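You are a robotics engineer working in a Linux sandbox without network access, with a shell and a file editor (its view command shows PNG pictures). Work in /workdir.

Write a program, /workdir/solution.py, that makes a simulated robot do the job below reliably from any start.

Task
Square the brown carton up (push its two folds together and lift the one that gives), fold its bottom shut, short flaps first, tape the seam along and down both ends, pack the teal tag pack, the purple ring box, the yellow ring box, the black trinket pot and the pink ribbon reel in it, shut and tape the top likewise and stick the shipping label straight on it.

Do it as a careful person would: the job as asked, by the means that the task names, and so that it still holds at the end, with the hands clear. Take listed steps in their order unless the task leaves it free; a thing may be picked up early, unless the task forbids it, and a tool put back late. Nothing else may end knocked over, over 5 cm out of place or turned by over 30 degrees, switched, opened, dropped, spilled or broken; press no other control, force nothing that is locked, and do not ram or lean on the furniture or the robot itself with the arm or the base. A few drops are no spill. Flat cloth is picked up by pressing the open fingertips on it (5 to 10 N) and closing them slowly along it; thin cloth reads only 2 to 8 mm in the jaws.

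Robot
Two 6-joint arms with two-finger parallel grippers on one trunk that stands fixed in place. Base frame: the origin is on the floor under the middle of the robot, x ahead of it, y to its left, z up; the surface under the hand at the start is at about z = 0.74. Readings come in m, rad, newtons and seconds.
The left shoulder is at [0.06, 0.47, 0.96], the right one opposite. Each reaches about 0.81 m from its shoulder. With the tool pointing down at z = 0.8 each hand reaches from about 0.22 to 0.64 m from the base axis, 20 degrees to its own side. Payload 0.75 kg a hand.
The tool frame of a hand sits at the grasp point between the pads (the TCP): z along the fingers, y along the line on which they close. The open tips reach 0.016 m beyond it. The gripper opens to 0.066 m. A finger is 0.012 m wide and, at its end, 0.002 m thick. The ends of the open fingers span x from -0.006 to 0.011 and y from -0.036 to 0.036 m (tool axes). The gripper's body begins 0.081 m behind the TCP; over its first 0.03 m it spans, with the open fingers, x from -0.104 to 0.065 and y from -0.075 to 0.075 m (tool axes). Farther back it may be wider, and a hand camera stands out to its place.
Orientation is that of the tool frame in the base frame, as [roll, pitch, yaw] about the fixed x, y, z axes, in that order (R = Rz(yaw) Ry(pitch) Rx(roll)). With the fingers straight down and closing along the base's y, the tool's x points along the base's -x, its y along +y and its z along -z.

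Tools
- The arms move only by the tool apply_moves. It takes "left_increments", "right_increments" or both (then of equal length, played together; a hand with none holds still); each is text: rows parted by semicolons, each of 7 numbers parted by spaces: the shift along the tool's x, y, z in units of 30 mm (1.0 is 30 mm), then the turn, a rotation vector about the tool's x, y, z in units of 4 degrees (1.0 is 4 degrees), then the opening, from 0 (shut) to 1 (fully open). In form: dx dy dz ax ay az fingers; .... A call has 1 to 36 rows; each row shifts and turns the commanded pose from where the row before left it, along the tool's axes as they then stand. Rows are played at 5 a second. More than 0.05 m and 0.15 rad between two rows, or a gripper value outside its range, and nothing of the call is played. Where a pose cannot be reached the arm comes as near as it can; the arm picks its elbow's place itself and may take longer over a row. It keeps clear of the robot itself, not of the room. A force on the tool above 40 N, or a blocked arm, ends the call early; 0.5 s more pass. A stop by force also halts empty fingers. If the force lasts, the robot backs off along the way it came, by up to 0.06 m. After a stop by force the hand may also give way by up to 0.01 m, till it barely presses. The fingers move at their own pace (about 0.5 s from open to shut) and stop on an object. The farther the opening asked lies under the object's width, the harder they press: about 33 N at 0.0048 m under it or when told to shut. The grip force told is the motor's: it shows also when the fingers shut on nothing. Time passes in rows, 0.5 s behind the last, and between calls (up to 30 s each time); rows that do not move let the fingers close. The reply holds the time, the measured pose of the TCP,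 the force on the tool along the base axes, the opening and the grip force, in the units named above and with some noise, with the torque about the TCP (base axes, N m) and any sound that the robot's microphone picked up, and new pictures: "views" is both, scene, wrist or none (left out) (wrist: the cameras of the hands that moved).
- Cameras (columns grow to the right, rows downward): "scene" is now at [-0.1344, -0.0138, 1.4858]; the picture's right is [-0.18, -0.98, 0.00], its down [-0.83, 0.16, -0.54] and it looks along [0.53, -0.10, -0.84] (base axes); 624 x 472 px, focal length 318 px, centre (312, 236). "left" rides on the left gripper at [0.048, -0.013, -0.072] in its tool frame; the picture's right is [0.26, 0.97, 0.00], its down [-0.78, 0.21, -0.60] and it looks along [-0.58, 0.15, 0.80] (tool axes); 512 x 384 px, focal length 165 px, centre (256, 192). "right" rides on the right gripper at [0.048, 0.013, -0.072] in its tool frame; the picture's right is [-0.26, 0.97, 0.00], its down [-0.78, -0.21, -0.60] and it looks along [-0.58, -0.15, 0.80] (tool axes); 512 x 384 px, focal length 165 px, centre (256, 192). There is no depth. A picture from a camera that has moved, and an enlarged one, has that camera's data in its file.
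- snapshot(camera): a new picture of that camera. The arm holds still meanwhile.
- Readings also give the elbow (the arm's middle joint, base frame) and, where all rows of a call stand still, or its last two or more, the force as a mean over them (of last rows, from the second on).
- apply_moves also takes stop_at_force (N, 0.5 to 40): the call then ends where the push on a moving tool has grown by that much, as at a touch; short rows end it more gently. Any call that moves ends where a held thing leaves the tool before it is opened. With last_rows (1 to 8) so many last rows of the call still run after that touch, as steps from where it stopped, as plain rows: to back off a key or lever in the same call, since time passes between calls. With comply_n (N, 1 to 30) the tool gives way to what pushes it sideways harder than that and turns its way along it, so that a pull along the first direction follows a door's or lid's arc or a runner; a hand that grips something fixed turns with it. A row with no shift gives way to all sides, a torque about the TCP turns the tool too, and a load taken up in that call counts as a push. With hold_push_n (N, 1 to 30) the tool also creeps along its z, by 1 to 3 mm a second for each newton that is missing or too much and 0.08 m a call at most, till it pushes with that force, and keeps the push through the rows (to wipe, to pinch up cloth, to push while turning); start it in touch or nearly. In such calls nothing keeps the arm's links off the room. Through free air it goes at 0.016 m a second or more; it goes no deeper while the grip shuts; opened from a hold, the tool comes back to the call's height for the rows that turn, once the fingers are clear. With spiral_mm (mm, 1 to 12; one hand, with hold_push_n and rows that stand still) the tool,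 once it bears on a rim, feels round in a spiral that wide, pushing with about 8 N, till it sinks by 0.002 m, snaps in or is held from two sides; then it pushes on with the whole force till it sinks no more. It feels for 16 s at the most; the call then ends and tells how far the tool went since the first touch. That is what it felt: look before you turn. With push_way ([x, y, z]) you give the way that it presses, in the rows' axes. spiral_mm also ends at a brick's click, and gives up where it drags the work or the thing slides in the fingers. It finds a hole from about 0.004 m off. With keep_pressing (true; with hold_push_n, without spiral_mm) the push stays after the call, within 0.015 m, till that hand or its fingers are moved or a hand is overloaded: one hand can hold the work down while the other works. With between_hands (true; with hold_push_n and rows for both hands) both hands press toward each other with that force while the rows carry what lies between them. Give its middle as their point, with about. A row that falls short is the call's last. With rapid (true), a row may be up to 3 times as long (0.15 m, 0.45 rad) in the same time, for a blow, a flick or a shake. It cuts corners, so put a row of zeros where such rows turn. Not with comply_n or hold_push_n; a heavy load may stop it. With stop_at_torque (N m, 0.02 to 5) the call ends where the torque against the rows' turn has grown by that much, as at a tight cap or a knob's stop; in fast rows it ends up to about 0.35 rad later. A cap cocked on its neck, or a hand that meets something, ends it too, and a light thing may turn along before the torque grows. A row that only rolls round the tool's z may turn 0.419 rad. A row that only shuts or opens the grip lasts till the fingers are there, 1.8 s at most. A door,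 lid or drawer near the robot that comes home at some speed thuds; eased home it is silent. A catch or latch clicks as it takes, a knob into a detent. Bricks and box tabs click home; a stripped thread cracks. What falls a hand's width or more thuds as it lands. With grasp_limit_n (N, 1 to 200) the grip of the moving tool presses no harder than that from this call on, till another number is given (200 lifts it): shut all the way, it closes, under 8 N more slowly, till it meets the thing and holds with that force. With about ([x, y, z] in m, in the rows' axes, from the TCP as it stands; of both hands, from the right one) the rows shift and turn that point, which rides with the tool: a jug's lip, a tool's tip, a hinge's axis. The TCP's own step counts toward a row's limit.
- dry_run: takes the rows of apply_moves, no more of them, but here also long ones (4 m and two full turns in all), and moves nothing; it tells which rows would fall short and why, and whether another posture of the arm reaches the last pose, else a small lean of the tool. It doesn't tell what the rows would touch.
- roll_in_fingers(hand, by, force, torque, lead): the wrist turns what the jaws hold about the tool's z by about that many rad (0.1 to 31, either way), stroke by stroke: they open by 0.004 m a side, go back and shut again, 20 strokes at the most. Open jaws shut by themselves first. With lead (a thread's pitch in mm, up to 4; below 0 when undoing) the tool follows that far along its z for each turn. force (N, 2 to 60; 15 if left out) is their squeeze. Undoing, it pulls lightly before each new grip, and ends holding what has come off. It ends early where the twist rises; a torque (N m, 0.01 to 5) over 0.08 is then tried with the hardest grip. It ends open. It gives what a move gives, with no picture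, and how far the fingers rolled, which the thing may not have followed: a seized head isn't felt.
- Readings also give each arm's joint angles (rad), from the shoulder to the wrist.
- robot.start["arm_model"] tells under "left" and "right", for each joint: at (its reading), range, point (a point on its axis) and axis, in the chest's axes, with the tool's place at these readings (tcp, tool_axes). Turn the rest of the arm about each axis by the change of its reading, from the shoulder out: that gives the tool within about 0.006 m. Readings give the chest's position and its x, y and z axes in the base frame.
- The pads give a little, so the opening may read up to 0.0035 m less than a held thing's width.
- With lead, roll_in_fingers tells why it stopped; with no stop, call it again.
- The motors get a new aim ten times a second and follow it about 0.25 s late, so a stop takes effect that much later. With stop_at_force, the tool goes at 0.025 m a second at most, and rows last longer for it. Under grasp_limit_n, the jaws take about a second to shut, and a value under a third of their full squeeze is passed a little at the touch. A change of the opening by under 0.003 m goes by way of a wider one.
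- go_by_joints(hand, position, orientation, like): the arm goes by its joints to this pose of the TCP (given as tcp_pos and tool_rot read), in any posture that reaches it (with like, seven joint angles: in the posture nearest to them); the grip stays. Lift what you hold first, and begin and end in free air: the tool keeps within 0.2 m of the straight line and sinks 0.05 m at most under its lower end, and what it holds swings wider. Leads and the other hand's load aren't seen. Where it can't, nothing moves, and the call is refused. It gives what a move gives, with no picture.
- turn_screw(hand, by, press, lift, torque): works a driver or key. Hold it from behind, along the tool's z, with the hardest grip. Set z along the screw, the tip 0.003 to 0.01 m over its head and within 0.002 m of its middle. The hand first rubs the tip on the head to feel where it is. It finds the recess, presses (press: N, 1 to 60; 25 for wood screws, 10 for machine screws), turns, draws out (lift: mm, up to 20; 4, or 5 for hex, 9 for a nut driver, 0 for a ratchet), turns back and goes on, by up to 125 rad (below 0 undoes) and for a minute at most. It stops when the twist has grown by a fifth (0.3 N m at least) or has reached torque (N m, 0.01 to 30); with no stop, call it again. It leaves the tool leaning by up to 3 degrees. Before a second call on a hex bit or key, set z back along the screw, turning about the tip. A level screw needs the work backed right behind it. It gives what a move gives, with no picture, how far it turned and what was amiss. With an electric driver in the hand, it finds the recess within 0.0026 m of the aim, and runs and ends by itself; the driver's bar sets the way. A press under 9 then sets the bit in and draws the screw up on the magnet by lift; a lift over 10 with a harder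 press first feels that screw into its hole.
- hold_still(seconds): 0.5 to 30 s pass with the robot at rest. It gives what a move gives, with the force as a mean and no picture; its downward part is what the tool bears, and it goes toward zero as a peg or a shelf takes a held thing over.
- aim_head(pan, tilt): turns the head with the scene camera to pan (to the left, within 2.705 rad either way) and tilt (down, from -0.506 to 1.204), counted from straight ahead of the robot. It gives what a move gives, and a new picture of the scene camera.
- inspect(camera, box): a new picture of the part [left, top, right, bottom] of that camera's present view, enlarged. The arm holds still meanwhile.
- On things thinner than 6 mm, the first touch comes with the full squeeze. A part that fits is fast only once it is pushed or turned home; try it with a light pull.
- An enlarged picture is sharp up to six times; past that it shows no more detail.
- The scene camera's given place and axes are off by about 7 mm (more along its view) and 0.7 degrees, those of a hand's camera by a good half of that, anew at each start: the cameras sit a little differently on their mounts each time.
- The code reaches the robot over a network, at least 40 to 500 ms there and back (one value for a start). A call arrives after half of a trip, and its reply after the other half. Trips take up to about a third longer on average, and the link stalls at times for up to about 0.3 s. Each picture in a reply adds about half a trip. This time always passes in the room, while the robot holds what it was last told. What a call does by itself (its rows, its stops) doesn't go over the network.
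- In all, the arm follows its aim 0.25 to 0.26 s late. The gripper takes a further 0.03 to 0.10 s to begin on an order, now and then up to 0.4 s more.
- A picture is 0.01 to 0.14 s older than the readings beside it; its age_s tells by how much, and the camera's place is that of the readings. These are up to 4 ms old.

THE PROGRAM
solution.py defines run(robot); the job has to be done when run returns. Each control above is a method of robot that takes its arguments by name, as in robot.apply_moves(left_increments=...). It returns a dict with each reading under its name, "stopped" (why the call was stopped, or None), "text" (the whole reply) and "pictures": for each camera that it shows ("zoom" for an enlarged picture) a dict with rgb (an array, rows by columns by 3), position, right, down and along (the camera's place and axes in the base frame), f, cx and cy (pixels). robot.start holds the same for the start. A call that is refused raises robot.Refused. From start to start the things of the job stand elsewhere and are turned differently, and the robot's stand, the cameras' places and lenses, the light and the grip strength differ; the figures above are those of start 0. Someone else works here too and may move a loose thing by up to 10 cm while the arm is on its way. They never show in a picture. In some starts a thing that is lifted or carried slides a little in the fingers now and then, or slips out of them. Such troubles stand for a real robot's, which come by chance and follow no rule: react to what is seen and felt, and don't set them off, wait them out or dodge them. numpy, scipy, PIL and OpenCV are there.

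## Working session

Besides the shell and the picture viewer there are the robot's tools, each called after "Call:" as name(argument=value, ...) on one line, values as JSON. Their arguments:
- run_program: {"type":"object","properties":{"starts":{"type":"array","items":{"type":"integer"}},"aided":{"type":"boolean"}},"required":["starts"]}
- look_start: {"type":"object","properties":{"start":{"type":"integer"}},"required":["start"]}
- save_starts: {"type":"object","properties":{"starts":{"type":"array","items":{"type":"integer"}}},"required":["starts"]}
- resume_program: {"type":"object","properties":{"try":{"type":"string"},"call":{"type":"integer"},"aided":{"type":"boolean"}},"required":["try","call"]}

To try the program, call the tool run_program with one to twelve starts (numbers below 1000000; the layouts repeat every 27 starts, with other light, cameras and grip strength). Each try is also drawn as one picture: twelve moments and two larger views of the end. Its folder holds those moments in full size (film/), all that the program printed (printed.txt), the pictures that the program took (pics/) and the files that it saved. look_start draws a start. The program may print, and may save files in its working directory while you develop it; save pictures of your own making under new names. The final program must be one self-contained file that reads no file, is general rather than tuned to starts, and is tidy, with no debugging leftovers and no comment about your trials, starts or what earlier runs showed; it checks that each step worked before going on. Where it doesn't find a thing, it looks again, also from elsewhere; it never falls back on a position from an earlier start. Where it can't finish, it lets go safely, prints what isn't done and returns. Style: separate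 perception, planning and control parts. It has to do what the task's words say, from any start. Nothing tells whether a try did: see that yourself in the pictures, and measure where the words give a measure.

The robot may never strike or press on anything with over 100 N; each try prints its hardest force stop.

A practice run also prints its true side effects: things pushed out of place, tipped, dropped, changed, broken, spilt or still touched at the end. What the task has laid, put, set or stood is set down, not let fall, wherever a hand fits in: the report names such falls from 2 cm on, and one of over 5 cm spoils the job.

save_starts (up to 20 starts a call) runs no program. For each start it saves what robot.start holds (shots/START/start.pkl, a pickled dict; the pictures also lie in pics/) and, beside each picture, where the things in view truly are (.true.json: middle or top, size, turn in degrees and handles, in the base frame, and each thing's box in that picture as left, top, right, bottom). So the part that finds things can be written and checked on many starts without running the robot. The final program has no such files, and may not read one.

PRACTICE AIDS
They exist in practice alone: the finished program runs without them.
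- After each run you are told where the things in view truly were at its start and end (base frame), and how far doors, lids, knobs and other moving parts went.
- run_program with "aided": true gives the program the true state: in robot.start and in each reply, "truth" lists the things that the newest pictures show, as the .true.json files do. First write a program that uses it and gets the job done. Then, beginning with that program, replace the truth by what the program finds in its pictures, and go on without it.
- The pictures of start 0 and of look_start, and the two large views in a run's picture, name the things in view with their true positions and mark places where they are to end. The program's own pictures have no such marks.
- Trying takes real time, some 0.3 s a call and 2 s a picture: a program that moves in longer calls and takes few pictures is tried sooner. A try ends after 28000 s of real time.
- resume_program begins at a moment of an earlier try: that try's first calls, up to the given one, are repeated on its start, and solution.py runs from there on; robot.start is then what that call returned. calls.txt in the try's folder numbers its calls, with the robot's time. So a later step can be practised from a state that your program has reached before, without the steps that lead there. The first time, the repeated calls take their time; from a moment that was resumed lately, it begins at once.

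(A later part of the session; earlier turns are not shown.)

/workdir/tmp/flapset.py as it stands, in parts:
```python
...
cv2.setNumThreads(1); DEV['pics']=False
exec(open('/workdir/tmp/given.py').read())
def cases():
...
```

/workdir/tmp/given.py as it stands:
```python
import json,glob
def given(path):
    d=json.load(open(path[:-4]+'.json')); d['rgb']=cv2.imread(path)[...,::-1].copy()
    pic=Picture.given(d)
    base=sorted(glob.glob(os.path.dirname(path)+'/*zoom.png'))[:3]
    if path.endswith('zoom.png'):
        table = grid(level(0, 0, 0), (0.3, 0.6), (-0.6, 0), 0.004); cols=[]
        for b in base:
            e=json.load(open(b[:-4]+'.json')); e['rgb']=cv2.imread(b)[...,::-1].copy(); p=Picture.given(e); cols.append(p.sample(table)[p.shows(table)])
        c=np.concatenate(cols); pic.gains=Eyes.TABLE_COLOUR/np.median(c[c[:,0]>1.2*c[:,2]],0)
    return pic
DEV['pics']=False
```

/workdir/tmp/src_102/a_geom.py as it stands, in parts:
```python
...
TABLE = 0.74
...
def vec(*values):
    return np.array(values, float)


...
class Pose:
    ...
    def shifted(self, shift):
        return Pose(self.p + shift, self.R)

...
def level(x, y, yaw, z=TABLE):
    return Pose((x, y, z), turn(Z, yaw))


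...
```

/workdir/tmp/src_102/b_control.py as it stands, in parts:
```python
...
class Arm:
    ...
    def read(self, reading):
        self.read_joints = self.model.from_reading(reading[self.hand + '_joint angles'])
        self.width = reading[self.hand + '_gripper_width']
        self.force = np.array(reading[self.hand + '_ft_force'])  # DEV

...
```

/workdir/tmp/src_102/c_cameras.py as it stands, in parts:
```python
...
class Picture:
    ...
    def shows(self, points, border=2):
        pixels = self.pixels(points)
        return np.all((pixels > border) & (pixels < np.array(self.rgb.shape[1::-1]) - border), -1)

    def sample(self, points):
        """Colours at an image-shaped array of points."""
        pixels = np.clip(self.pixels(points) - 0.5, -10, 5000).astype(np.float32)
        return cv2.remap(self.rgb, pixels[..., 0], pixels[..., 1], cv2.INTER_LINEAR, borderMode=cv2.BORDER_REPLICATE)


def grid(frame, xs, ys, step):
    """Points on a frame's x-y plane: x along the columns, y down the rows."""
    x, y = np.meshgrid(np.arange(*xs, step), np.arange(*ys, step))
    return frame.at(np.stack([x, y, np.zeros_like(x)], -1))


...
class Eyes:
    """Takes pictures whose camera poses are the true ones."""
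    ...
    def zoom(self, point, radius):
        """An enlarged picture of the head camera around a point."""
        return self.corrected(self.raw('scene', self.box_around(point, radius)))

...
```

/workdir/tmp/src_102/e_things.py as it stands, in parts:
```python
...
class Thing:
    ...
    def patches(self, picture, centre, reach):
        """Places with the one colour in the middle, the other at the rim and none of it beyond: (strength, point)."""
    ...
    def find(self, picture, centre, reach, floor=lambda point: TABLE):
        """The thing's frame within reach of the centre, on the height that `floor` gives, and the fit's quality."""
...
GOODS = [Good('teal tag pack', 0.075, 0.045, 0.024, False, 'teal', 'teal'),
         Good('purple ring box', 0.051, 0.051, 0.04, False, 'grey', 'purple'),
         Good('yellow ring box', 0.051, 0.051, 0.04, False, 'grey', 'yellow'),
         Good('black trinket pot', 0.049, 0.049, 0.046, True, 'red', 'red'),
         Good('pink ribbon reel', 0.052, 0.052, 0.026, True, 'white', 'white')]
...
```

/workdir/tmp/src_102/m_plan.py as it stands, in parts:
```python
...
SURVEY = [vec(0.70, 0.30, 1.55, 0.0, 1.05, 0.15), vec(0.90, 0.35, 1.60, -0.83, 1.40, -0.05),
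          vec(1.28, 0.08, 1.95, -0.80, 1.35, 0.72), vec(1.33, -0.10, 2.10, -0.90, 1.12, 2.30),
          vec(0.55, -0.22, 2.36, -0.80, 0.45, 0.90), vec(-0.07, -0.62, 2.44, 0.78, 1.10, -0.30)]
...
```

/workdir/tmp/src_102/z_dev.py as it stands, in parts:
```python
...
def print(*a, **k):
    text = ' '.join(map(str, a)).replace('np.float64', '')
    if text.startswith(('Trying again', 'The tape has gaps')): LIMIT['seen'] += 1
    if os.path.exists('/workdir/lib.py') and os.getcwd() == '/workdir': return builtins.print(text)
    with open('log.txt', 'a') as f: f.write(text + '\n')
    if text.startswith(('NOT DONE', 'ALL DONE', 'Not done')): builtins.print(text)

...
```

```bash
cd /workdir && P=runs/102_start109/pics; Q=runs/102_start101/pics; ./mont.py tmp/m.png 4 0.7 $P/033_zoom.png $P/037_zoom.png $P/062_zoom.png $P/064_left.png $Q/063_zoom.png $Q/077_zoom.png $Q/139_zoom.png $Q/200_zoom.png; sed -n '/^class Places/,/^def drag_holds/p' src/m_plan.py; sed -n '/^def drag_holds/,/^def flap_scoop/p' src/m_plan.py | head -40
```

```text
class Places:
    """Where the work is done: clear of the board on the left, yet in reach of the left hand."""

    def __init__(self, board):
        edge = min(board.at(BOARD_HALF * (a, b, 0))[1] for a in (-1, 1) for b in (-1, 1))
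        self.stretch = np.interp(edge, (-0.054, -0.005), (1.4, 0))  # how much the left hand's spots have to come toward it
        self.flat = level(0.445 - 0.006 * self.stretch, min(-0.06, edge - 0.145 + 0.003 * self.stretch), rad(-90))
        self.slide = vec(0.445 + np.clip(edge - 0.035, -0.05, 0) - self.flat.p[0], min(0, edge - 0.205 - self.flat.p[1]), 0)  # gives the left hand room to lean over
        self.closing = {stance: level(x, min(-0.10, edge - 0.097), 0) for stance, x in (('upended', 0.365), ('on end', 0.375), ('upright', 0.385))}
        self.shearing = self.closing['upended'].shifted(0.045 * X)
        self.relays = [level(x, min(-0.02, edge - 0.05), 0) for x in (0.32, 0.39)]
        self.spare = [level(*board.at(x, y, 0)[:2], 0, TABLE + BOARD_HEIGHT) for x in (-0.06, 0, 0.06) for y in (-0.085, -0.03, 0.03, 0.085)]
        self.spare.append(level(0.37, 2 * board.p[1] - edge + 0.05, 0))
        self.packing = level(0.365, self.relays[0].p[1] - 0.237, 0)

    def is_laid_out(self, sheet):
        """Whether the lying carton has its middle and its right fold at the work place."""
        return all(np.linalg.norm(sheet.at(x * X) - self.flat.at(x * X)) < reach for x, reach in ((0, 0.02), (0.26, 0.025)))

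    def gun_shift(self, gun):
        """How far the tape gun has to be moved to let the right hand work at the right fold."""
        fold = self.flat.at(0.3, -0.015, 0)
        return next((-aside * Y for aside in (0, 0.03) if np.linalg.norm(gun.p - aside * Y - fold) > 0.105), -0.05 * Y)


# ---- The lying carton. `sheet` is its place: x toward the right fold, y toward the top flaps. ----

def drag_spot(x):
    """A spot on the upper face."""
    return vec(x, 0, np.interp(x, (-0.1, -0.06, 0.11), (0.0072, 0.0085, 0.012)))


def drag_pose(sheet, hand, x, lean, up=0.0):
    return lowest_at(sheet.at(drag_spot(x)) + up * Z, leaning(lean, -60 * SIDE[hand], -90 * (hand == 'left')))


def drag_holds(start, goal, obstacles):
def drag_holds(start, goal, obstacles):
    """For each hand that can drag the carton from the start to the goal, where and with what lean it does."""
    holds = {}
    for hand, spots, leans in (('left', (-0.06, -0.08, -0.095), (28, 36, 44, 22)), ('right', (0.11,), (15, 25, 35))):
        hold, merit = roomiest(hand, itertools.product(spots, leans), obstacles, SHUT,
                               lambda x, lean: [drag_pose(sheet, hand, x, lean, up) for sheet in (start, goal) for up in (0.12, 0)])
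        if merit > 0.65:
            holds[hand] = hold
    return holds


WALL_PINS = [(-0.025, 0.008, 48), (-0.035, 0.008, 48), (-0.095, 0.004, 36), (-0.095, -0.003, 30)]  # x, y and lean


def wall_pin(sheet, x, y, lean, up=0.0):
    """The left hand on the upper left wall."""
    return sheet @ lowest_at(drag_spot(x) + vec(0, y, up), leaning(lean, 25, -90), 0.04)


def flap_scoop(sheet, radius, angle=0, up=0.0, x=0.015):
```

View /workdir/tmp/m.png

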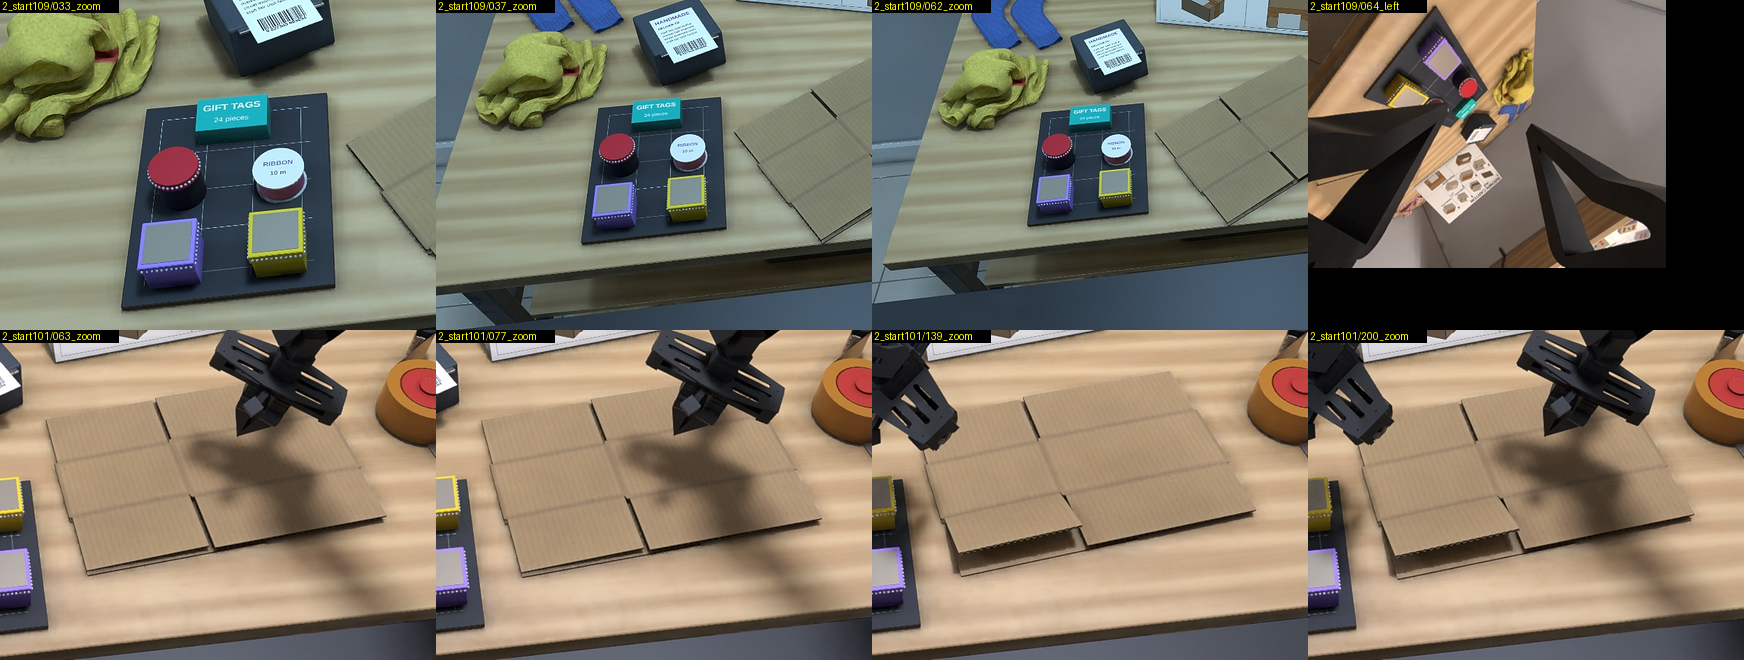

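```bash
cd /workdir && for s in 102 108; do ls runs/102_start$s/pics/*.png | xargs -n1 basename | sed 's/.png//; s/_right/r/; s/_left/l/; s/_zoom/z/' | awk '{n=substr($1,1,3)+0} n>150' | tr '\n' ' ' | cut -c1-700; echo; echo; done; grep -h "touch" runs/*_start{20,47,74}/log.txt | cut -c1-150; awk '$1>165 && $1<235' runs/102_start108/calls.txt | awk '{printf "%s:%s:%s ", $1,$2,substr($4,1,4)}'
```

```text
152z 161z 163z 191z 192z 197r 207z 208z 209z 214z 227z 229z 248z 249z 253r 260r 264r 266r 268r 270r 272r 274r 276r 279r 281r 283r 285r 289r 291r 293r 300r 302r 304r 306r 308r 310r 312r 314r 316r 318r 320r 335z 336z 339r 341z 342z 348z 362z 367z 381z 382z 383z 386z 392z 395z 408z 409z 410z 413l 421z 422z 425l 436z 437z 440r 442z 443z 446r 454z 455z 459r 461z 462z 465r 472z 473z 476r 484z 485z 488r 


157z 159z 169z 171z 201z 202z 205r 212r 220z 221z 222z 231z 232z 234z 237l 240r 243z 244z 246z 248l 252r 255z 256z 258z 260l 264r 267z 268z 270z 272l 275r 279z 280z 282z 284l 287r 290z 291z 293z 296l 299r 302z 303z 305z 307l 311r 314z 315z 317z 319l 323r 326z 327z 329z 332l 336r 339z 340z 342z 344l 348r 352z 353z 355z 357l 360r 363z 364z 366z 368l 373r 376z 377z 379z 381l 384r 387z 388z 390z 392l 396r 


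  touch {'right': (1.7)} {'right': (0.11, 15)}
  touch {'right': (1.3)} {'right': (0.11, 15)}
  touch {'left': (0.8), 'right': (0.8)} {'left': (-0.095, 28), 'right': (0.11, 15)}
  touch {'left': (0.6), 'right': (0.8)} {'left': (-0.095, 28), 'right': (0.11, 15)}
  touch {'right': (1.8)} {'right': (0.11, 15)}
  touch {'right': (0.8)} {'right': (0.11, 15)}
  touch {'right': (0.3)} {'right': (0.11, 15)}
  touch {'right': (0.7)} {'right': (0.11, 15)}
166:341.0:appl 167:346.1:appl 168:346.2:insp 169:347.7:insp 170:355.9:appl 171:356.9:appl 172:357.1:snap 173:359.0:appl 174:362.8:appl 175:366.3:appl 176:367.2:appl 177:368.8:hold 178:368.9:snap 179:372.6:appl 180:373.9:appl 181:381.9:appl 182:383.7:appl 183:384.9:hold 184:385.7:appl 185:385.9:insp 186:387.1:insp 187:391.5:insp 188:398.6:appl 189:400.7:appl 190:403.9:appl 191:411.8:appl 192:415.1:appl 193:416.1:appl 194:419.4:appl 195:419.6:insp 196:420.7:insp 197:421.8:appl 198:421.9:insp 199:426.1:appl 200:426.3:snap 201:430.4:appl 202:434.5:appl 203:434.6:snap 204:438.8:appl 205:439.7:appl 206:439.8:insp 207:441.1:insp 208:442.1:appl 209:442.2:insp 210:446.4:appl 211:446.6:snap 212:450.7:appl 213:454.8:appl 214:455.0:snap 215:459.1:appl 216:460.1:appl 217:460.2:insp 218:461.3:insp 219:462.3:appl 220:462.4:insp 221:466.6:appl 222:466.8:snap 223:470.9:appl 224:475.2:appl 225:475.4:snap 226:479.5:appl 227:480.4:appl 228:480.6:insp 229:481.7:insp 230:482.7:appl 231:482.9:insp 232:487.1:appl 233:487.2:snap 234:491.4:appl grep: runs/*_start47/log.txt: No such file or directory
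```

```bash
cd /workdir && P=runs/102_start108/pics; Q=runs/102_start102/pics; ./mont.py tmp/m.png 4 0.75 $P/202_zoom.png $P/221_zoom.png $P/222_zoom.png $P/232_zoom.png $Q/409_zoom.png $Q/421_zoom.png $Q/436_zoom.png $Q/440_right.png $Q/454_zoom.png $Q/461_zoom.png $Q/484_zoom.png $Q/209_zoom.png; sed -n '/^def gun_fetch/,/^def gun_pose/p' src/m_plan.py; sed -n '/^GENTLE_GRIP/,/^# ---- The label/p' src/m_plan.py
```

```text
def gun_fetch(gun, home, obstacles):
    """How the right hand takes the fallen gun by the handle's end, lets it hang and lays it on its plate at home.

    The gun pivots in the fingers meanwhile. Returns the first posture and the poses, of which the second is the grip.
    """
    model, end = ARMS['right'], HANDLE_MIDDLE - 0.015 * X
    across, obstacles = unit(gun.R[:, 1] * (1, 1, 0)), obstacles + GUN_WHOLE.placed(gun)
    spot = np.maximum(gun.at(end), (-1, -1, TABLE + 0.022))
    out = (gun.at(end * Y) - model.shoulder) * (1, 1, 0)
    top = vec(*(model.shoulder + unit(out) * np.clip(np.linalg.norm(out), 0.3, 0.48))[:2], TABLE + 0.3)

    def laying(goal, slope, side):
        point = goal.turned(goal.R[:, 1], rad(slope), goal.at(0.005, 0, -0.029)).at(end) - min(0.07, 0.002 * slope) * goal.R[:, 0]
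        return Pose(point, turn(goal.R[:, 1], -rad(min(35, slope))) @ tool_axes(-Z, side * goal.R[:, 1]))

    options = []
    for side, lean in itertools.product((1, -1), range(-50, 51, 10)):
        hanging = Pose(top, tool_axes(-Z, side * across))
        grip = Pose(spot, turn(across, rad(lean)) @ hanging.R)
        points = grip.at(hand_outline(OPEN))
        room = min(obstacles.distance(points), points[:, 2].min() - TABLE + 0.005)
        rise = [Pose(spot + (top - spot) * (1 - cos(a), 1 - cos(a), sin(a)), grip.toward(hanging, a / 90).R) for a in (15, 30, 50, 70, 90)]
        for askew, about in itertools.product((0, 25, -25), (-math.pi, math.pi)) if room > 0.003 else []:
            goal = home.turned(Z, rad(askew)) @ GUN_LYING
            yaw, ready = about + wrap(bearing(goal.R[:, 1]) - bearing(across) - about), laying(goal, 95, side).shifted(0.03 * Z)
            swing = [Pose(top + (vec(min(0.52, ready.p[0]), ready.p[1], top[2]) - top) * share, turn(Z, yaw * share) @ hanging.R)
                     for share in np.linspace(0.125, 1, 8)]
            poses = [grip.backed(0.08), grip, *rise, *swing, ready, *(laying(goal, slope, side) for slope in (95, 80, 65, 50, 35, 20, 8, 0))]
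            if model.reaches(poses):
                postures = model.chain(poses)
                bend = min(0.3, *(abs(q[4]) for q in postures))
                options.append((min(room, 0.01) + 0.05 * bend - 0.0001 * (abs(lean) + 3 * abs(askew) + 5 * abs(yaw)), postures[0], poses))
    if not options:
        raise Trouble('the tape gun lies out of reach')
    return max(options, key=lambda option: option[0])[1:]


def gun_pose(mouth, x, z, lean):
GENTLE_GRIP = 12  # N; the goods crack under the full squeeze

# In the carton: x, y, and the tilt toward the end wall that keeps the gripper's body inside.
SLOTS = {'teal tag pack': (0.0, 0.027, 0), 'purple ring box': (-0.058, 0.038, 9), 'yellow ring box': (-0.054, -0.041, 6),
         'black trinket pot': (0.058, 0.038, 9), 'pink ribbon reel': (0.042, -0.042, 4)}


def nip(frame, good, lean):
    """The hand on a good, leaning toward the frame's y, with the big camera on the upper side."""
    height = max(good.height - 0.016, 0.008 + 0.008 * sin(abs(lean)))
    return frame @ tip_at(height * Z, leaning(abs(lean), math.copysign(90, lean), -90), x=0.001)


def over(grip, distance):
    """Where the hand comes from for a grip: from straight above, or along its fingers if they lean much."""
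    return grip.backed(distance) if grip.R[2, 2] > -cos(20) else grip.shifted(distance * Z)


def transfer(grip, way, legs=8):
    """The left hand's poses from over its grip to the end of a way down."""
    return [over(grip, 0.09).toward(way[0], share) for share in np.linspace(0, 1, legs + 1)] + way[1:]


def best_pick(hand, good, frame, ways, obstacles, least_room=0.003):
    """The roomiest grip on the good from which the hand can go on by one of {lean: poses}: (grip, poses), or None."""
    model, outline, options = ARMS[hand], hand_outline(good.opening), []
    for lean, way in ways.items():
        for angle in good.turns if model.reaches(way) else []:
            grip = nip(frame.turned(Z, rad(angle)), good, lean)
            poses = [over(grip, distance) for distance in (0.09, 0.06, 0.04, 0.02, 0)]
            points = np.concatenate([pose.at(outline) for pose in poses])
            room = min(obstacles.distance(points), points[:, 2].min() - TABLE + 0.005) if model.reaches(poses) else 0
            if room > least_room and (hand == 'right' or model.reaches(poses + transfer(grip, way))):
                options.append((min(room, 0.014) - 0.0001 * abs(lean) - 0.002 * grip.gap(way[-1])[1], grip, way))
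    return max(options, key=lambda option: option[0])[1:] if options else None


def good_pin(frame, good, up=0.0):
    """The left hand's finger tips side by side on the good's top."""
    return lowest_at(frame.p + (good.height + up) * Z, leaning(31, -25, -90), 0.016)


def slide_goal(good, frame, ways, obstacles, floor):
    """The nearest place that the good can be slid to, for the left hand to take it from there, or None."""
    outline = hand_outline(0.016)
    for distance, toward in itertools.product((0.02, 0.035, 0.05, 0.07, 0.085), range(0, 360, 10)):
        way = heading(rad(toward))
        course = [frame.shifted(share * distance * way) for share in (0, 0.5, 1)]
        pins = [good_pin(place, good, up) for place in course for up in (0.14, 0.06, 0)]
        body = np.concatenate([good.body.placed(place).lines[:, 0] for place in course[1:]])
        if (max(map(floor, body)) == floor(frame.p) == floor(course[-1].p + 0.03 * way)
                and obstacles.distance(np.concatenate([body, *(pin.at(outline) for pin in pins)])) > 0.006
                and ARMS['left'].reaches(pins) and best_pick('left', good, course[-1], ways, obstacles, 0.007)):
            return course[-1]
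    return None


def ways_down(good, spot, obstacles):
    """For each lean with which the left hand has room to set the good on the spot, its poses on the way down."""
    if obstacles.distance(good.body.placed(spot).lines[:, 0]) < 0.015:
        return {}
    ways = {lean: [over(nip(spot, good, lean), distance) for distance in (0.09, 0.02, 0)] for lean in (-17, -25, -38, -50)}
    return {lean: way for lean, way in ways.items() if obstacles.distance(way[-1].at(hand_outline(OPEN))) > 0.003}


def way_into(carton, good, lean):
    """The right hand's poses from over the carton down to the good's slot in it."""
    x, y, tilt = SLOTS[good.name]
    slot = carton.place @ Pose((x, y, 0.011 + 0.025 * sin(tilt)), turn(Y, -np.sign(x) * rad(tilt)))
    rise = carton.place.R @ vec(-0.2 * np.sign(x), -0.08 * np.sign(y), 1)
    return [nip(slot, good, lean).shifted(up * rise) for up in (0.18, 0.06, 0.03, 0)]


# ---- The label. Its frame is amid its face, with x along it; it bends at each third of its length. ----
```

View /workdir/tmp/m.png

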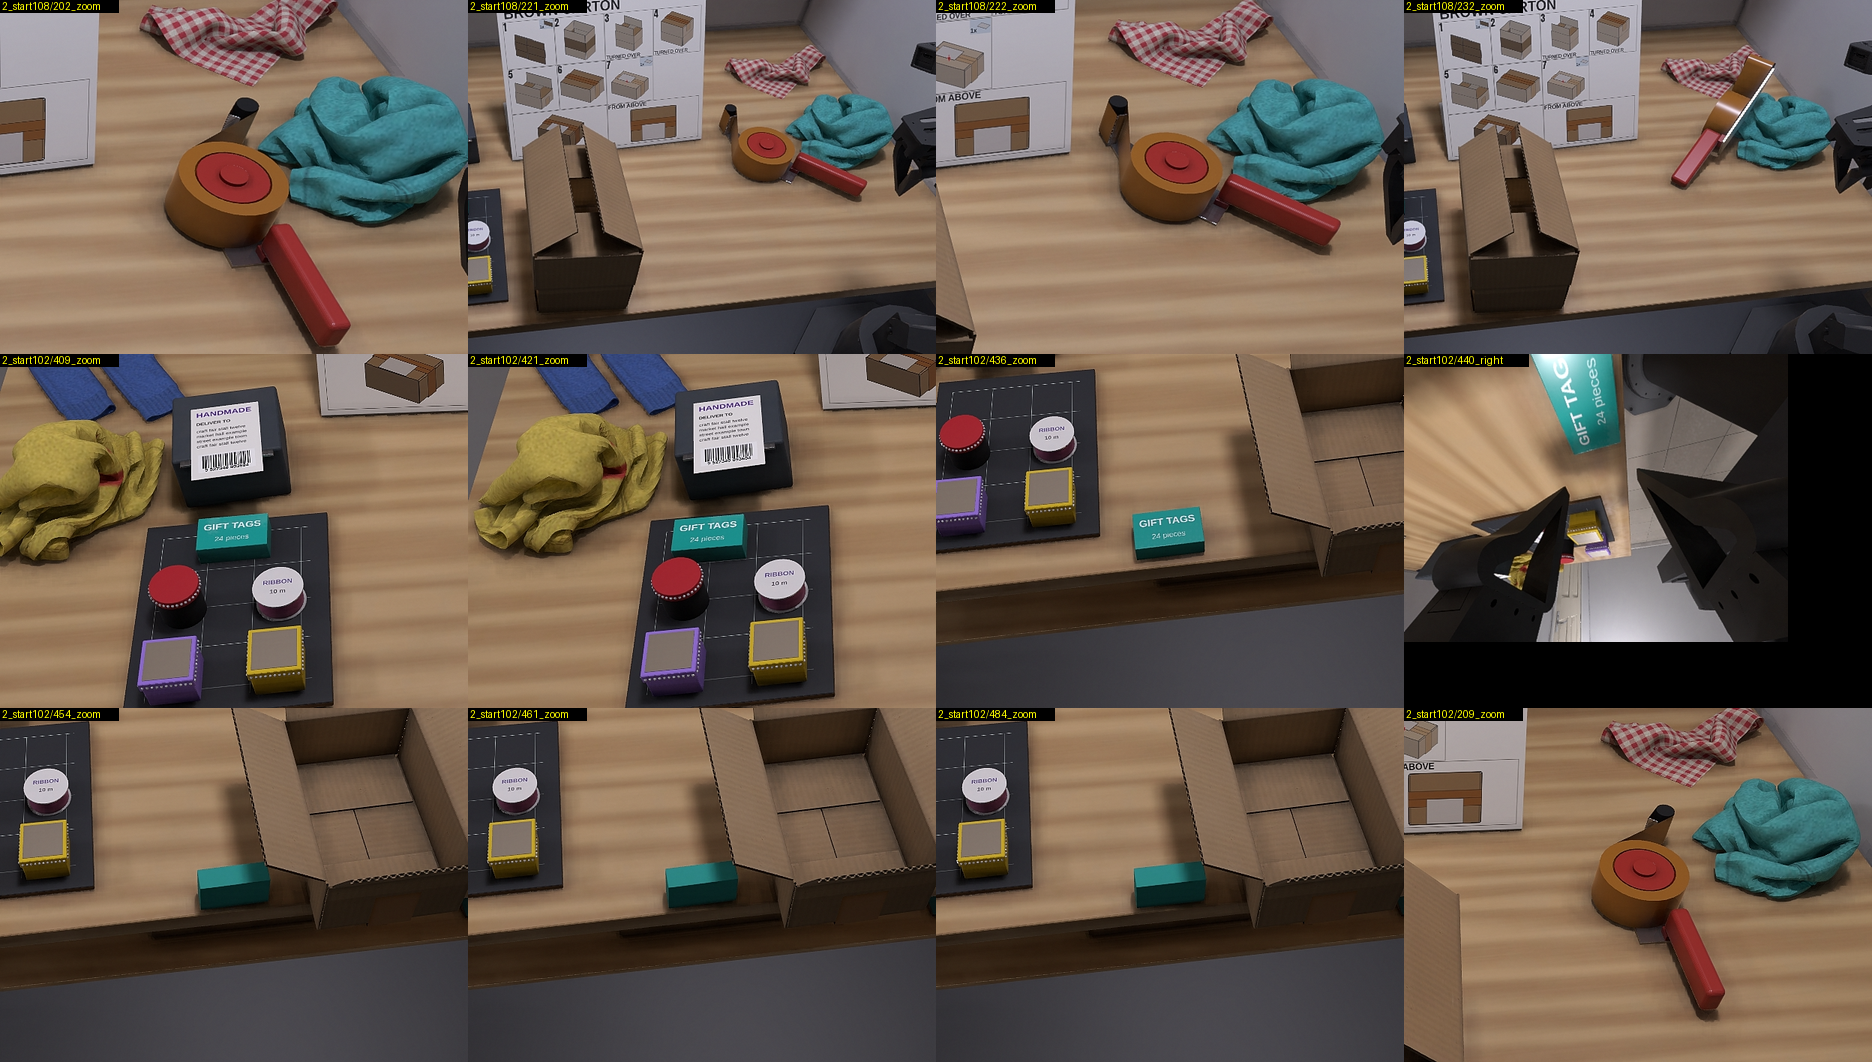

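```bash
cd /workdir && P=runs/102_start108/pics; Q=runs/102_start102/pics; ./mont.py tmp/m.png 4 0.75 $Q/442_zoom.png $Q/446_right.png $P/240_right.png $P/231_zoom.png; awk '$1>385 && $1<410' runs/102_start102/calls.txt | awk '{printf "%s:%s:%s ", $1,$2,substr($4,1,4)}'; sed -n 1,94p src/d_edges.py; sed -n '/^def hand_outline/,/^class Places/p' src/m_plan.py
```

```text
386:812.4:appl 387:813.5:appl 388:813.6:insp 389:813.9:insp 390:820.5:appl 391:821.6:appl 392:821.8:snap 393:828.2:appl 394:828.4:insp 395:828.7:insp 396:835.1:appl 397:836.2:appl 398:836.3:snap 399:838.1:appl 400:839.3:hold 401:842.7:appl 402:843.6:appl 403:844.5:appl 404:846.0:appl 405:852.6:appl 406:852.7:insp 407:853.0:insp 408:859.1:appl 409:860.1:appl # ======================================================================================
# Perception: laying wire figures of things on the edges in a picture
# ======================================================================================

class Figure:
    """Lines to be seen (pairs of ends), and the panels (corner and two sides) that may hide them."""

    def __init__(self, lines=(), panels=()):
        self.lines, self.panels = np.reshape(lines, (-1, 2, 3)), np.reshape(panels, (-1, 3, 3))

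    def __add__(self, other):
        return Figure(np.r_[self.lines, other.lines], np.r_[self.panels, other.panels])

    def placed(self, frame):
        return Figure(frame.at(self.lines), self.panels @ frame.R.T + np.outer((1, 0, 0), frame.p))

    @classmethod
    def panel(cls, corner, a, b, sides=4):
        ends = [corner, corner + b, corner + a + b, corner + a, corner]
        return cls(list(zip(ends, ends[1:]))[:sides], [corner, a, b])

    @classmethod
    def oblong(cls, length, width, height):
        return cls(cls.panel(vec(-length / 2, -width / 2, height), length * X, width * Y).lines)

    @classmethod
    def block(cls, low, high):
        sides, figure = np.diag(high - low), cls()
        for k in range(3):
            a, b = sides[k - 1], sides[k - 2]
            figure += cls.panel(low, a, b, sides=0) + cls.panel(high, -a, -b, sides=0)
            figure += cls([(corner, corner + sides[k]) for corner in (low, low + a, low + b, low + a + b)])
        return figure

    @classmethod
    def loop(cls, corners):
        return cls(list(zip(corners, np.roll(corners, -1, 0))))

    @classmethod
    def ring(cls, centre, radius):
        return cls.loop([centre + radius * heading(rad(angle)) for angle in range(0, 360, 15)])

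    @classmethod
    def drum(cls, centre, radius, half):
        low, high = cls.ring(centre - half * Z, radius), cls.ring(centre + half * Z, radius)
        return low + high + cls(panels=[(a, b - a, 2 * half * Z) for a, b in low.lines])

    def stations(self, spacing):
        """Evenly spread places on the lines, as (line, share of its length)."""
        counts = np.maximum(1, np.round(np.linalg.norm(self.lines[:, 1] - self.lines[:, 0], axis=1) / spacing))
        return np.repeat(np.arange(len(counts)), counts.astype(int)), np.concatenate([(np.arange(n) + 0.5) / n for n in counts])

    def points(self, stations):
        line, share = stations
        return self.lines[line, 0] + share[:, None] * (self.lines[line, 1] - self.lines[line, 0])

    def hides(self, points, eye):
        corner, a, b = self.panels.transpose(1, 0, 2)
        normal = np.cross(a, b)
        normal /= np.linalg.norm(normal, axis=1, keepdims=True)
        front, behind = ((eye - corner) * normal).sum(1), ((corner - points[:, None]) * normal).sum(2)
        through = (front * behind > 0) & (np.abs(behind) > 0.0025)
        hit = eye + (points - eye)[:, None] * (front / np.where(through, front + behind, 1))[..., None] - corner
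        for side in (a, b):
            through &= np.abs((hit * side).sum(2) / (side * side).sum(1) - 0.5) < 0.51
        return through.any(1)

    def distance(self, points):
        """How near the points come to the panels."""
        corner, a, b = self.panels.transpose(1, 0, 2)
        off = points[:, None] - corner
        for side in (a, b):
            off = off - side * np.clip((off * side).sum(2) / (side * side).sum(1), 0, 1)[..., None]
        return np.linalg.norm(off, axis=2).min()


class Edges:
    """How plainly (0 to 1) a picture shows a straight edge, by direction and pixel."""

    WAYS, FAINT, CHANCE = 12, 0.07, 0.25

    def __init__(self, picture, unknown=None):
        self.picture = picture
        logs = cv2.GaussianBlur(np.log(picture.rgb.astype(np.float32) + 15), (0, 0), 0.8)
        right, down = cv2.Sobel(logs, -1, 1, 0, scale=0.35), cv2.Sobel(logs, -1, 0, 1, scale=0.35)
        steps = []
        for angle in np.arange(self.WAYS) * math.pi / self.WAYS:
            run = np.round(5 * heading(angle)[:2]).astype(int)
            line = cv2.line(np.zeros((11, 11), np.float32), 5 - run, 5 + run, 1)
            step = cv2.filter2D(down * math.cos(angle) - right * math.sin(angle), -1, line / line.sum())
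            steps.append(cv2.transform(step * step, np.ones((1, 3), np.float32)))
        peak = cv2.dilate(np.max(steps, 0), np.ones((3, 3))) + 1e-9
        self.sharp = np.square(steps) / (peak * (peak + self.FAINT ** 2))
        self.known = np.ones(self.sharp.shape, bool) & (True if unknown is None else ~unknown)
def hand_outline(opening):
    """Points on the fingers, the rail and the two cameras, in the tool's frame."""
    fingers = [(x * (0.008 + 0.021 * t), side * (opening / 2 + thick * (0.002 + 0.024 * t)), TIP - 0.068 * t)
               for t in np.linspace(0, 1, 8) for x in (-1, 0, 1) for side in (-1, 1) for thick in (0, 1)]
    blocks = (((-0.025, 0.025), (-0.076, 0.076), (-0.1, -0.075)), ((-0.12, -0.07), (-0.021, 0.021), (-0.135, -0.093)),
              ((0.04, 0.062), (-0.022, 0.022), (-0.097, -0.072)))
    lattices = [np.meshgrid(*(np.linspace(low, high, 2 + int((high - low) / 0.014)) for low, high in block)) for block in blocks]
    return np.concatenate([fingers, *(np.stack(lattice, -1).reshape(-1, 3) for lattice in lattices)])


def roomiest(hand, options, obstacles, opening, poses_for):
    """The first option whose poses the hand takes with room to spare, and a merit of 1; failing that, the best one and less."""
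    model, outline = ARMS[hand], hand_outline(opening)

    def merit(poses):
        return min(1, model.best_ease(poses) / 0.08, obstacles.distance(np.concatenate([pose.at(outline) for pose in poses])) / 0.01)

    return max(((option, merit(poses_for(*option))) for option in options), key=lambda result: result[1])


class Places:
```

View /workdir/tmp/m.png

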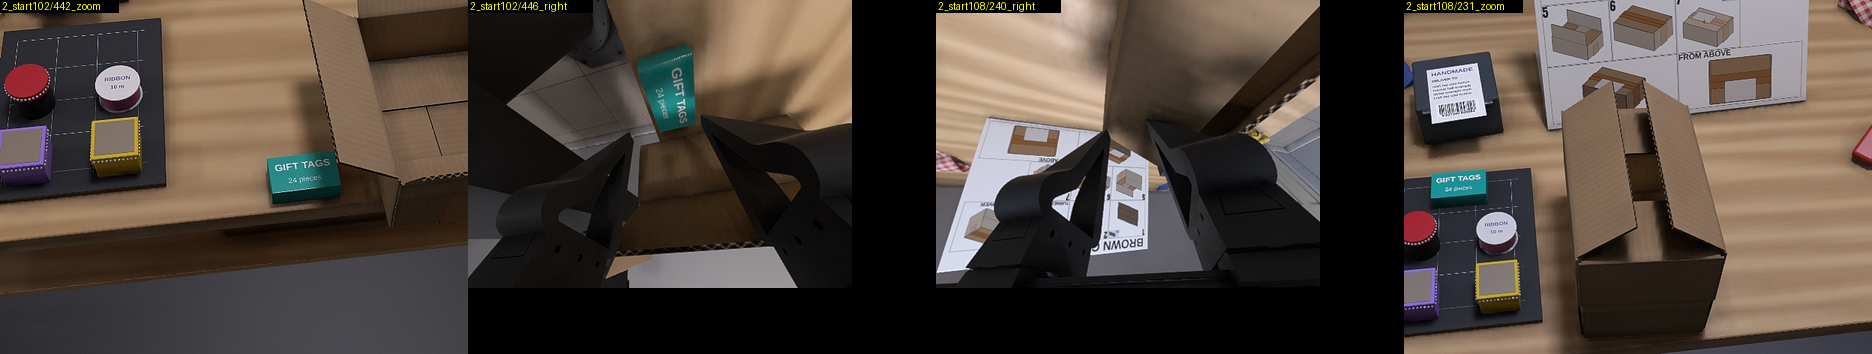

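```bash
cd /workdir
cat > tmp/wb.py <<'EOF'
exec(open('tmp/given.py').read())
import io,contextlib
rows=[]
for d in sorted(glob.glob('runs/099_*')+glob.glob('runs/100_*')+glob.glob('runs/102_*')+glob.glob('runs/09[34]_*')):
    zs=sorted(glob.glob(d+'/pics/*zoom.png'))
    if len(zs)<8: continue
    pic=given(zs[3])
    table = grid(level(0, 0, 0), (0.3, 0.6), (-0.6, 0), 0.004); cols=[]
    for b in zs[:3]:
        p=given(b); cols.append(p.sample(table)[p.shows(table)])
    c=np.concatenate(cols).astype(float)
    share=(c[:,0]>1.2*c[:,2]).mean()
    warm=c[:,0]/(c[:,2]+1); g2=Eyes.TABLE_COLOUR/np.median(c[warm>np.percentile(warm,20)],0)
    out=[]
    for gains in (pic.gains,g2):
        pic.gains=gains
        pts=GOODS[4].patches(pic,vec(0.42,0.16,TABLE+0.034),0.22)
        with contextlib.redirect_stdout(io.StringIO()):
            f,q=GOODS[4].find(pic,vec(0.42,0.16,TABLE),0.18,lambda p:TABLE+0.008)
        if q<0.4: f=level(0.449,0.108,0,TABLE+0.008)
        s=[round(float(s),2) for s,p in pts if np.linalg.norm((p-f.p)[:2])<0.025]
        raw=np.median(pic.sample(grid(f.shifted(0.026*Z),(-0.012,0.012),(-0.012,0.012),0.002)).reshape(-1,3),0)
        out.append((round(q,2),s,(raw*gains).round()))
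    print(d[5:],round(share,2),pic.gains.round(2),raw,*out[0],'|',*out[1])
EOF
./py < tmp/wb.py
```

```text
093_start54 0.99 [1.3  1.23 1.13] [211. 217. 234.] 0.6 [0.38] [267. 260. 257.] | 0.6 [0.33] [275. 267. 265.]
093_start55 1.0 [1.27 1.24 1.17] [224.  222.5 232. ] 0.57 [0.32] [282. 271. 269.] | 0.57 [0.3] [284. 276. 271.]
093_start56 1.0 [1.32 1.22 1.13] [213. 221. 233.] 0.58 [0.37] [277. 265. 259.] | 0.58 [0.34] [281. 270. 264.]
093_start57 0.99 [1.65 1.63 1.55] [177. 177. 187.] 0.56 [0.25] [290. 285. 286.] | 0.56 [0.23] [292. 289. 290.]
093_start58 0.97 [1.27 1.21 1.16] [228. 233. 243.] 0.58 [0.25] [287. 280. 278.] | 0.58 [0.24] [289. 282. 281.]
093_start59 0.95 [1.14 1.07 1.03] [238. 240. 246.] 0.58 [0.39] [266. 254. 251.] | 0.58 [0.36] [271. 257. 253.]
093_start60 1.0 [1.57 1.56 1.51] [182. 179. 186.] 0.61 [0.26] [283. 277. 280.] | 0.61 [0.26] [286. 280. 280.]
093_start61 0.98 [1.51 1.49 1.45] [196. 196. 202.] 0.62 [0.22] [293. 288. 289.] | 0.62 [0.2] [296. 291. 292.]
093_start62 0.98 [1.21 1.21 1.2 ] [232. 228. 231.] 0.58 [0.36] [277. 271. 273.] | 0.58 [0.34] [281. 276. 276.]
093_start63 0.97 [1.53 1.46 1.38] [178.5 186.  199.5] 0.6 [0.29] [267. 263. 268.] | 0.6 [0.26] [274. 271. 274.]
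093_start64 1.0 [1.51 1.55 1.53] [188. 180. 183.] 0.54 [0.32] [281. 278. 276.] | 0.54 [0.29] [283. 278. 280.]
093_start65 1.0 [1.4  1.39 1.34] [200. 198. 206.] 0.59 [0.3] [277. 272. 273.] | 0.59 [0.28] [279. 275. 276.]
094_start54 0.99 [1.3  1.23 1.13] [211. 216. 234.] 0.63 [0.39] [267. 259. 255.] | 0.63 [0.33] [275. 266. 265.]
094_start57 0.99 [1.65 1.63 1.55] [177. 177. 187.] 0.57 [0.25] [290. 285. 286.] | 0.57 [0.22] [292. 289. 290.]
094_start62 0.98 [1.21 1.21 1.2 ] [232. 228. 231.] 0.58 [0.36] [277. 271. 273.] | 0.58 [0.34] [281. 276. 276.]
094_start66 1.0 [1.39 1.4  1.39] [206. 201. 204.] 0.6 [0.25] [282. 277. 277.] | 0.6 [0.21] [286. 282. 284.]
094_start67 1.0 [1.28 1.27 1.22] [220. 218. 228.] 0.65 [0.32] [279. 272. 273.] | 0.65 [0.28] [282. 277. 279.]
094_start68 1.0 [1.41 1.35 1.26] [206.  210.  224.5] 0.59 [0.25] [284. 279. 277.] | 0.59 [0.22] [290. 284. 284.]
094_start69 1.0 [1.38 1.35 1.33] [214. 214. 220.] 0.53 [0.23] [295. 289. 288.] | 0.53 [0.21] [295. 289. 292.]
094_start70 1.0 [1.39 1.32 1.2 ] [202. 209. 228.] 0.6 [0.32] [278. 270. 270.] | 0.6 [0.3] [280. 275. 273.]
094_start71 0.95 [1.47 1.43 1.38] [190. 190. 198.] 0.61 [0.34] [276. 269. 269.] | 0.61 [0.32] [280. 271. 272.]
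094_start72 1.0 [1.2  1.16 1.16] [228. 227. 229.] 0.58 [0.4] [271. 260. 262.] | 0.58 [0.39] [274. 264. 265.]
094_start73 0.96 [1.38 1.35 1.31] [204. 206. 213.] 0.58 [0.25] [275. 273. 276.] | 0.58 [0.24] [281. 278. 279.]
094_start74 0.96 [1.31 1.33 1.31] [216.  209.  213.5] 0.61 [0.28] [281. 275. 276.] | 0.61 [0.26] [283. 277. 280.]
099_start75 1.0 [1.5  1.42 1.29] [199. 206. 223.] 0.53 [0.18] [295. 289. 285.] | 0.53 [0.17] [298. 292. 289.]
099_start76 1.0 [1.2  1.13 1.07] [231. 234. 241.] 0.59 [0.43] [273. 260. 252.] | 0.59 [0.39] [278. 264. 257.]
099_start77 1.0 [1.52 1.47 1.47] [191.  194.  195.5] 0.6 [0.22] [288. 283. 283.] | 0.6 [0.2] [290. 285. 287.]
099_start78 0.93 [1.5  1.53 1.51] [102.5  79.5  61. ] 0.18 [] [153. 120.  91.] | 0.12 [] [153. 122.  92.]
099_start79 1.0 [1.17 1.19 1.15] [237. 225. 232.] 0.61 [0.35] [275. 266. 263.] | 0.61 [0.33] [278. 268. 266.]
099_start80 1.0 [1.12 1.13 1.11] [241. 236. 238.] 0.55 [0.36] [268. 262. 259.] | 0.55 [0.32] [271. 266. 264.]
099_start81 1.0 [1.67 1.53 1.41] [170. 181. 195.] 0.58 [0.4] [278. 272. 268.] | 0.58 [0.35] [283. 277. 275.]
099_start82 0.99 [1.28 1.26 1.2 ] [222. 221. 231.] 0.57 [0.26] [283. 274. 273.] | 0.57 [0.25] [285. 279. 276.]
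099_start83 1.0 [1.53 1.5  1.41] [182. 183. 196.] 0.6 [0.26] [277. 272. 273.] | 0.6 [0.24] [279. 274. 276.]
099_start84 1.0 [1.09 1.12 1.17] [244. 230. 223.] 0.6 [0.35] [262. 254. 258.] | 0.6 [0.34] [265. 257. 261.]
099_start85 0.97 [1.28 1.25 1.18] [220. 219. 227.] 0.59 [0.31] [281. 271. 266.] | 0.59 [0.3] [282. 274. 268.]
099_start86 0.98 [1.61 1.56 1.51] [179.5 183.  191. ] 0.56 [0.23] [289. 286. 288.] | 0.56 [0.23] [289. 286. 288.]
100_start87 0.99 [1.38 1.27 1.17] [208. 219. 235.] 0.6 [0.3] [284. 276. 272.] | 0.6 [0.28] [286. 278. 275.]
100_start88 0.99 [1.19 1.09 1.01] [234. 246. 254.] 0.55 [0.41] [276. 264. 254.] | 0.55 [0.38] [280. 267. 256.]
100_start89 0.98 [1.19 1.19 1.2 ] [231. 226. 228.] 0.57 [0.33] [271. 265. 270.] | 0.57 [0.31] [274. 269. 273.]
100_start90 0.96 [1.38 1.36 1.36] [203. 203. 206.] 0.55 [0.21] [274. 272. 276.] | 0.55 [0.2] [279. 277. 280.]
100_start91 1.0 [1.35 1.33 1.25] [205.5 203.  215.5] 0.56 [0.44] [273. 265. 263.] | 0.56 [0.39] [277. 269. 269.]
100_start92 1.0 [1.34 1.36 1.31] [202. 195. 205.] 0.6 [0.38] [265. 261. 262.] | 0.6 [0.34] [270. 266. 268.]
100_start93 1.0 [1.12 1.12 1.06] [250. 243. 250.] 0.6 [0.33] [278. 268. 259.] | 0.6 [0.31] [281. 272. 264.]
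100_start94 1.0 [1.33 1.24 1.16] [219. 225. 237.] 0.58 [0.32] [287. 274. 269.] | 0.58 [0.29] [291. 279. 274.]
100_start95 1.0 [1.38 1.39 1.29] [199.  195.5 210. ] 0.6 [0.32] [268. 267. 266.] | 0.6 [0.28] [274. 272. 272.]
100_start96 1.0 [1.4  1.33 1.25] [206. 211. 225.] 0.56 [0.34] [286. 280. 278.] | 0.56 [0.32] [288. 280. 281.]
100_start97 1.0 [1.37 1.35 1.28] [208. 207. 219.] 0.61 [0.28] [282. 277. 277.] | 0.61 [0.26] [284. 280. 280.]
100_start98 0.91 [1.31 1.26 1.22] [213. 215. 222.] 0.58 [0.3] [277. 269. 271.] | 0.58 [0.3] [279. 271. 271.]
102_start100 0.98 [1.6  1.56 1.41] [191. 193. 213.] 0.57 [0.15] [305. 302. 297.] | 0.57 [0.14] [305. 302. 300.]
102_start101 0.95 [1.06 0.99 0.91] [252. 255. 255.] 0.61 [0.33] [266. 250. 230.] | 0.61 [0.33] [267. 253. 232.]
102_start102 1.0 [1.44 1.46 1.41] [198. 192. 200.] 0.58 [0.22] [283. 277. 278.] | 0.58 [0.21] [285. 280. 282.]
102_start103 1.0 [1.2  1.15 1.15] [229. 228. 231.] 0.6 [0.4] [270. 259. 259.] | 0.6 [0.37] [275. 263. 265.]
102_start104 1.0 [1.58 1.56 1.47] [181. 180. 193.] 0.58 [0.23] [284. 278. 283.] | 0.58 [0.24] [287. 281. 283.]
102_start105 0.93 [1.54 1.5  1.43] [186. 190. 200.] 0.61 [0.25] [287. 285. 286.] | 0.61 [0.25] [287. 285. 286.]
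102_start106 1.0 [1.09 1.1  1.13] [253.  243.5 238. ] 0.58 [0.3] [272. 265. 267.] | 0.58 [0.29] [275. 269. 270.]
102_start107 1.0 [1.14 1.14 1.07] [247. 242. 250.] 0.62 [0.35] [279. 271. 262.] | 0.62 [0.33] [283. 275. 267.]
102_start108 1.0 [1.39 1.35 1.22] [200.5 201.  220. ] 0.62 [0.39] [272. 264. 263.] | 0.62 [0.35] [278. 272. 269.]
102_start109 0.1 [1.48 1.15 0.99] [189. 232. 254.] 0.0 [] [395. 623. 668.] | 0.59 [0.28] [281. 268. 252.]
102_start110 1.0 [1.67 1.61 1.49] [177. 180. 195.] 0.56 [0.24] [292. 290. 290.] | 0.56 [0.24] [295. 290. 290.]
102_start99 1.0 [1.19 1.18 1.15] [243. 237. 243.] 0.56 [0.29] [283. 276. 273.] | 0.56 [0.26] [289. 280. 278.]
```

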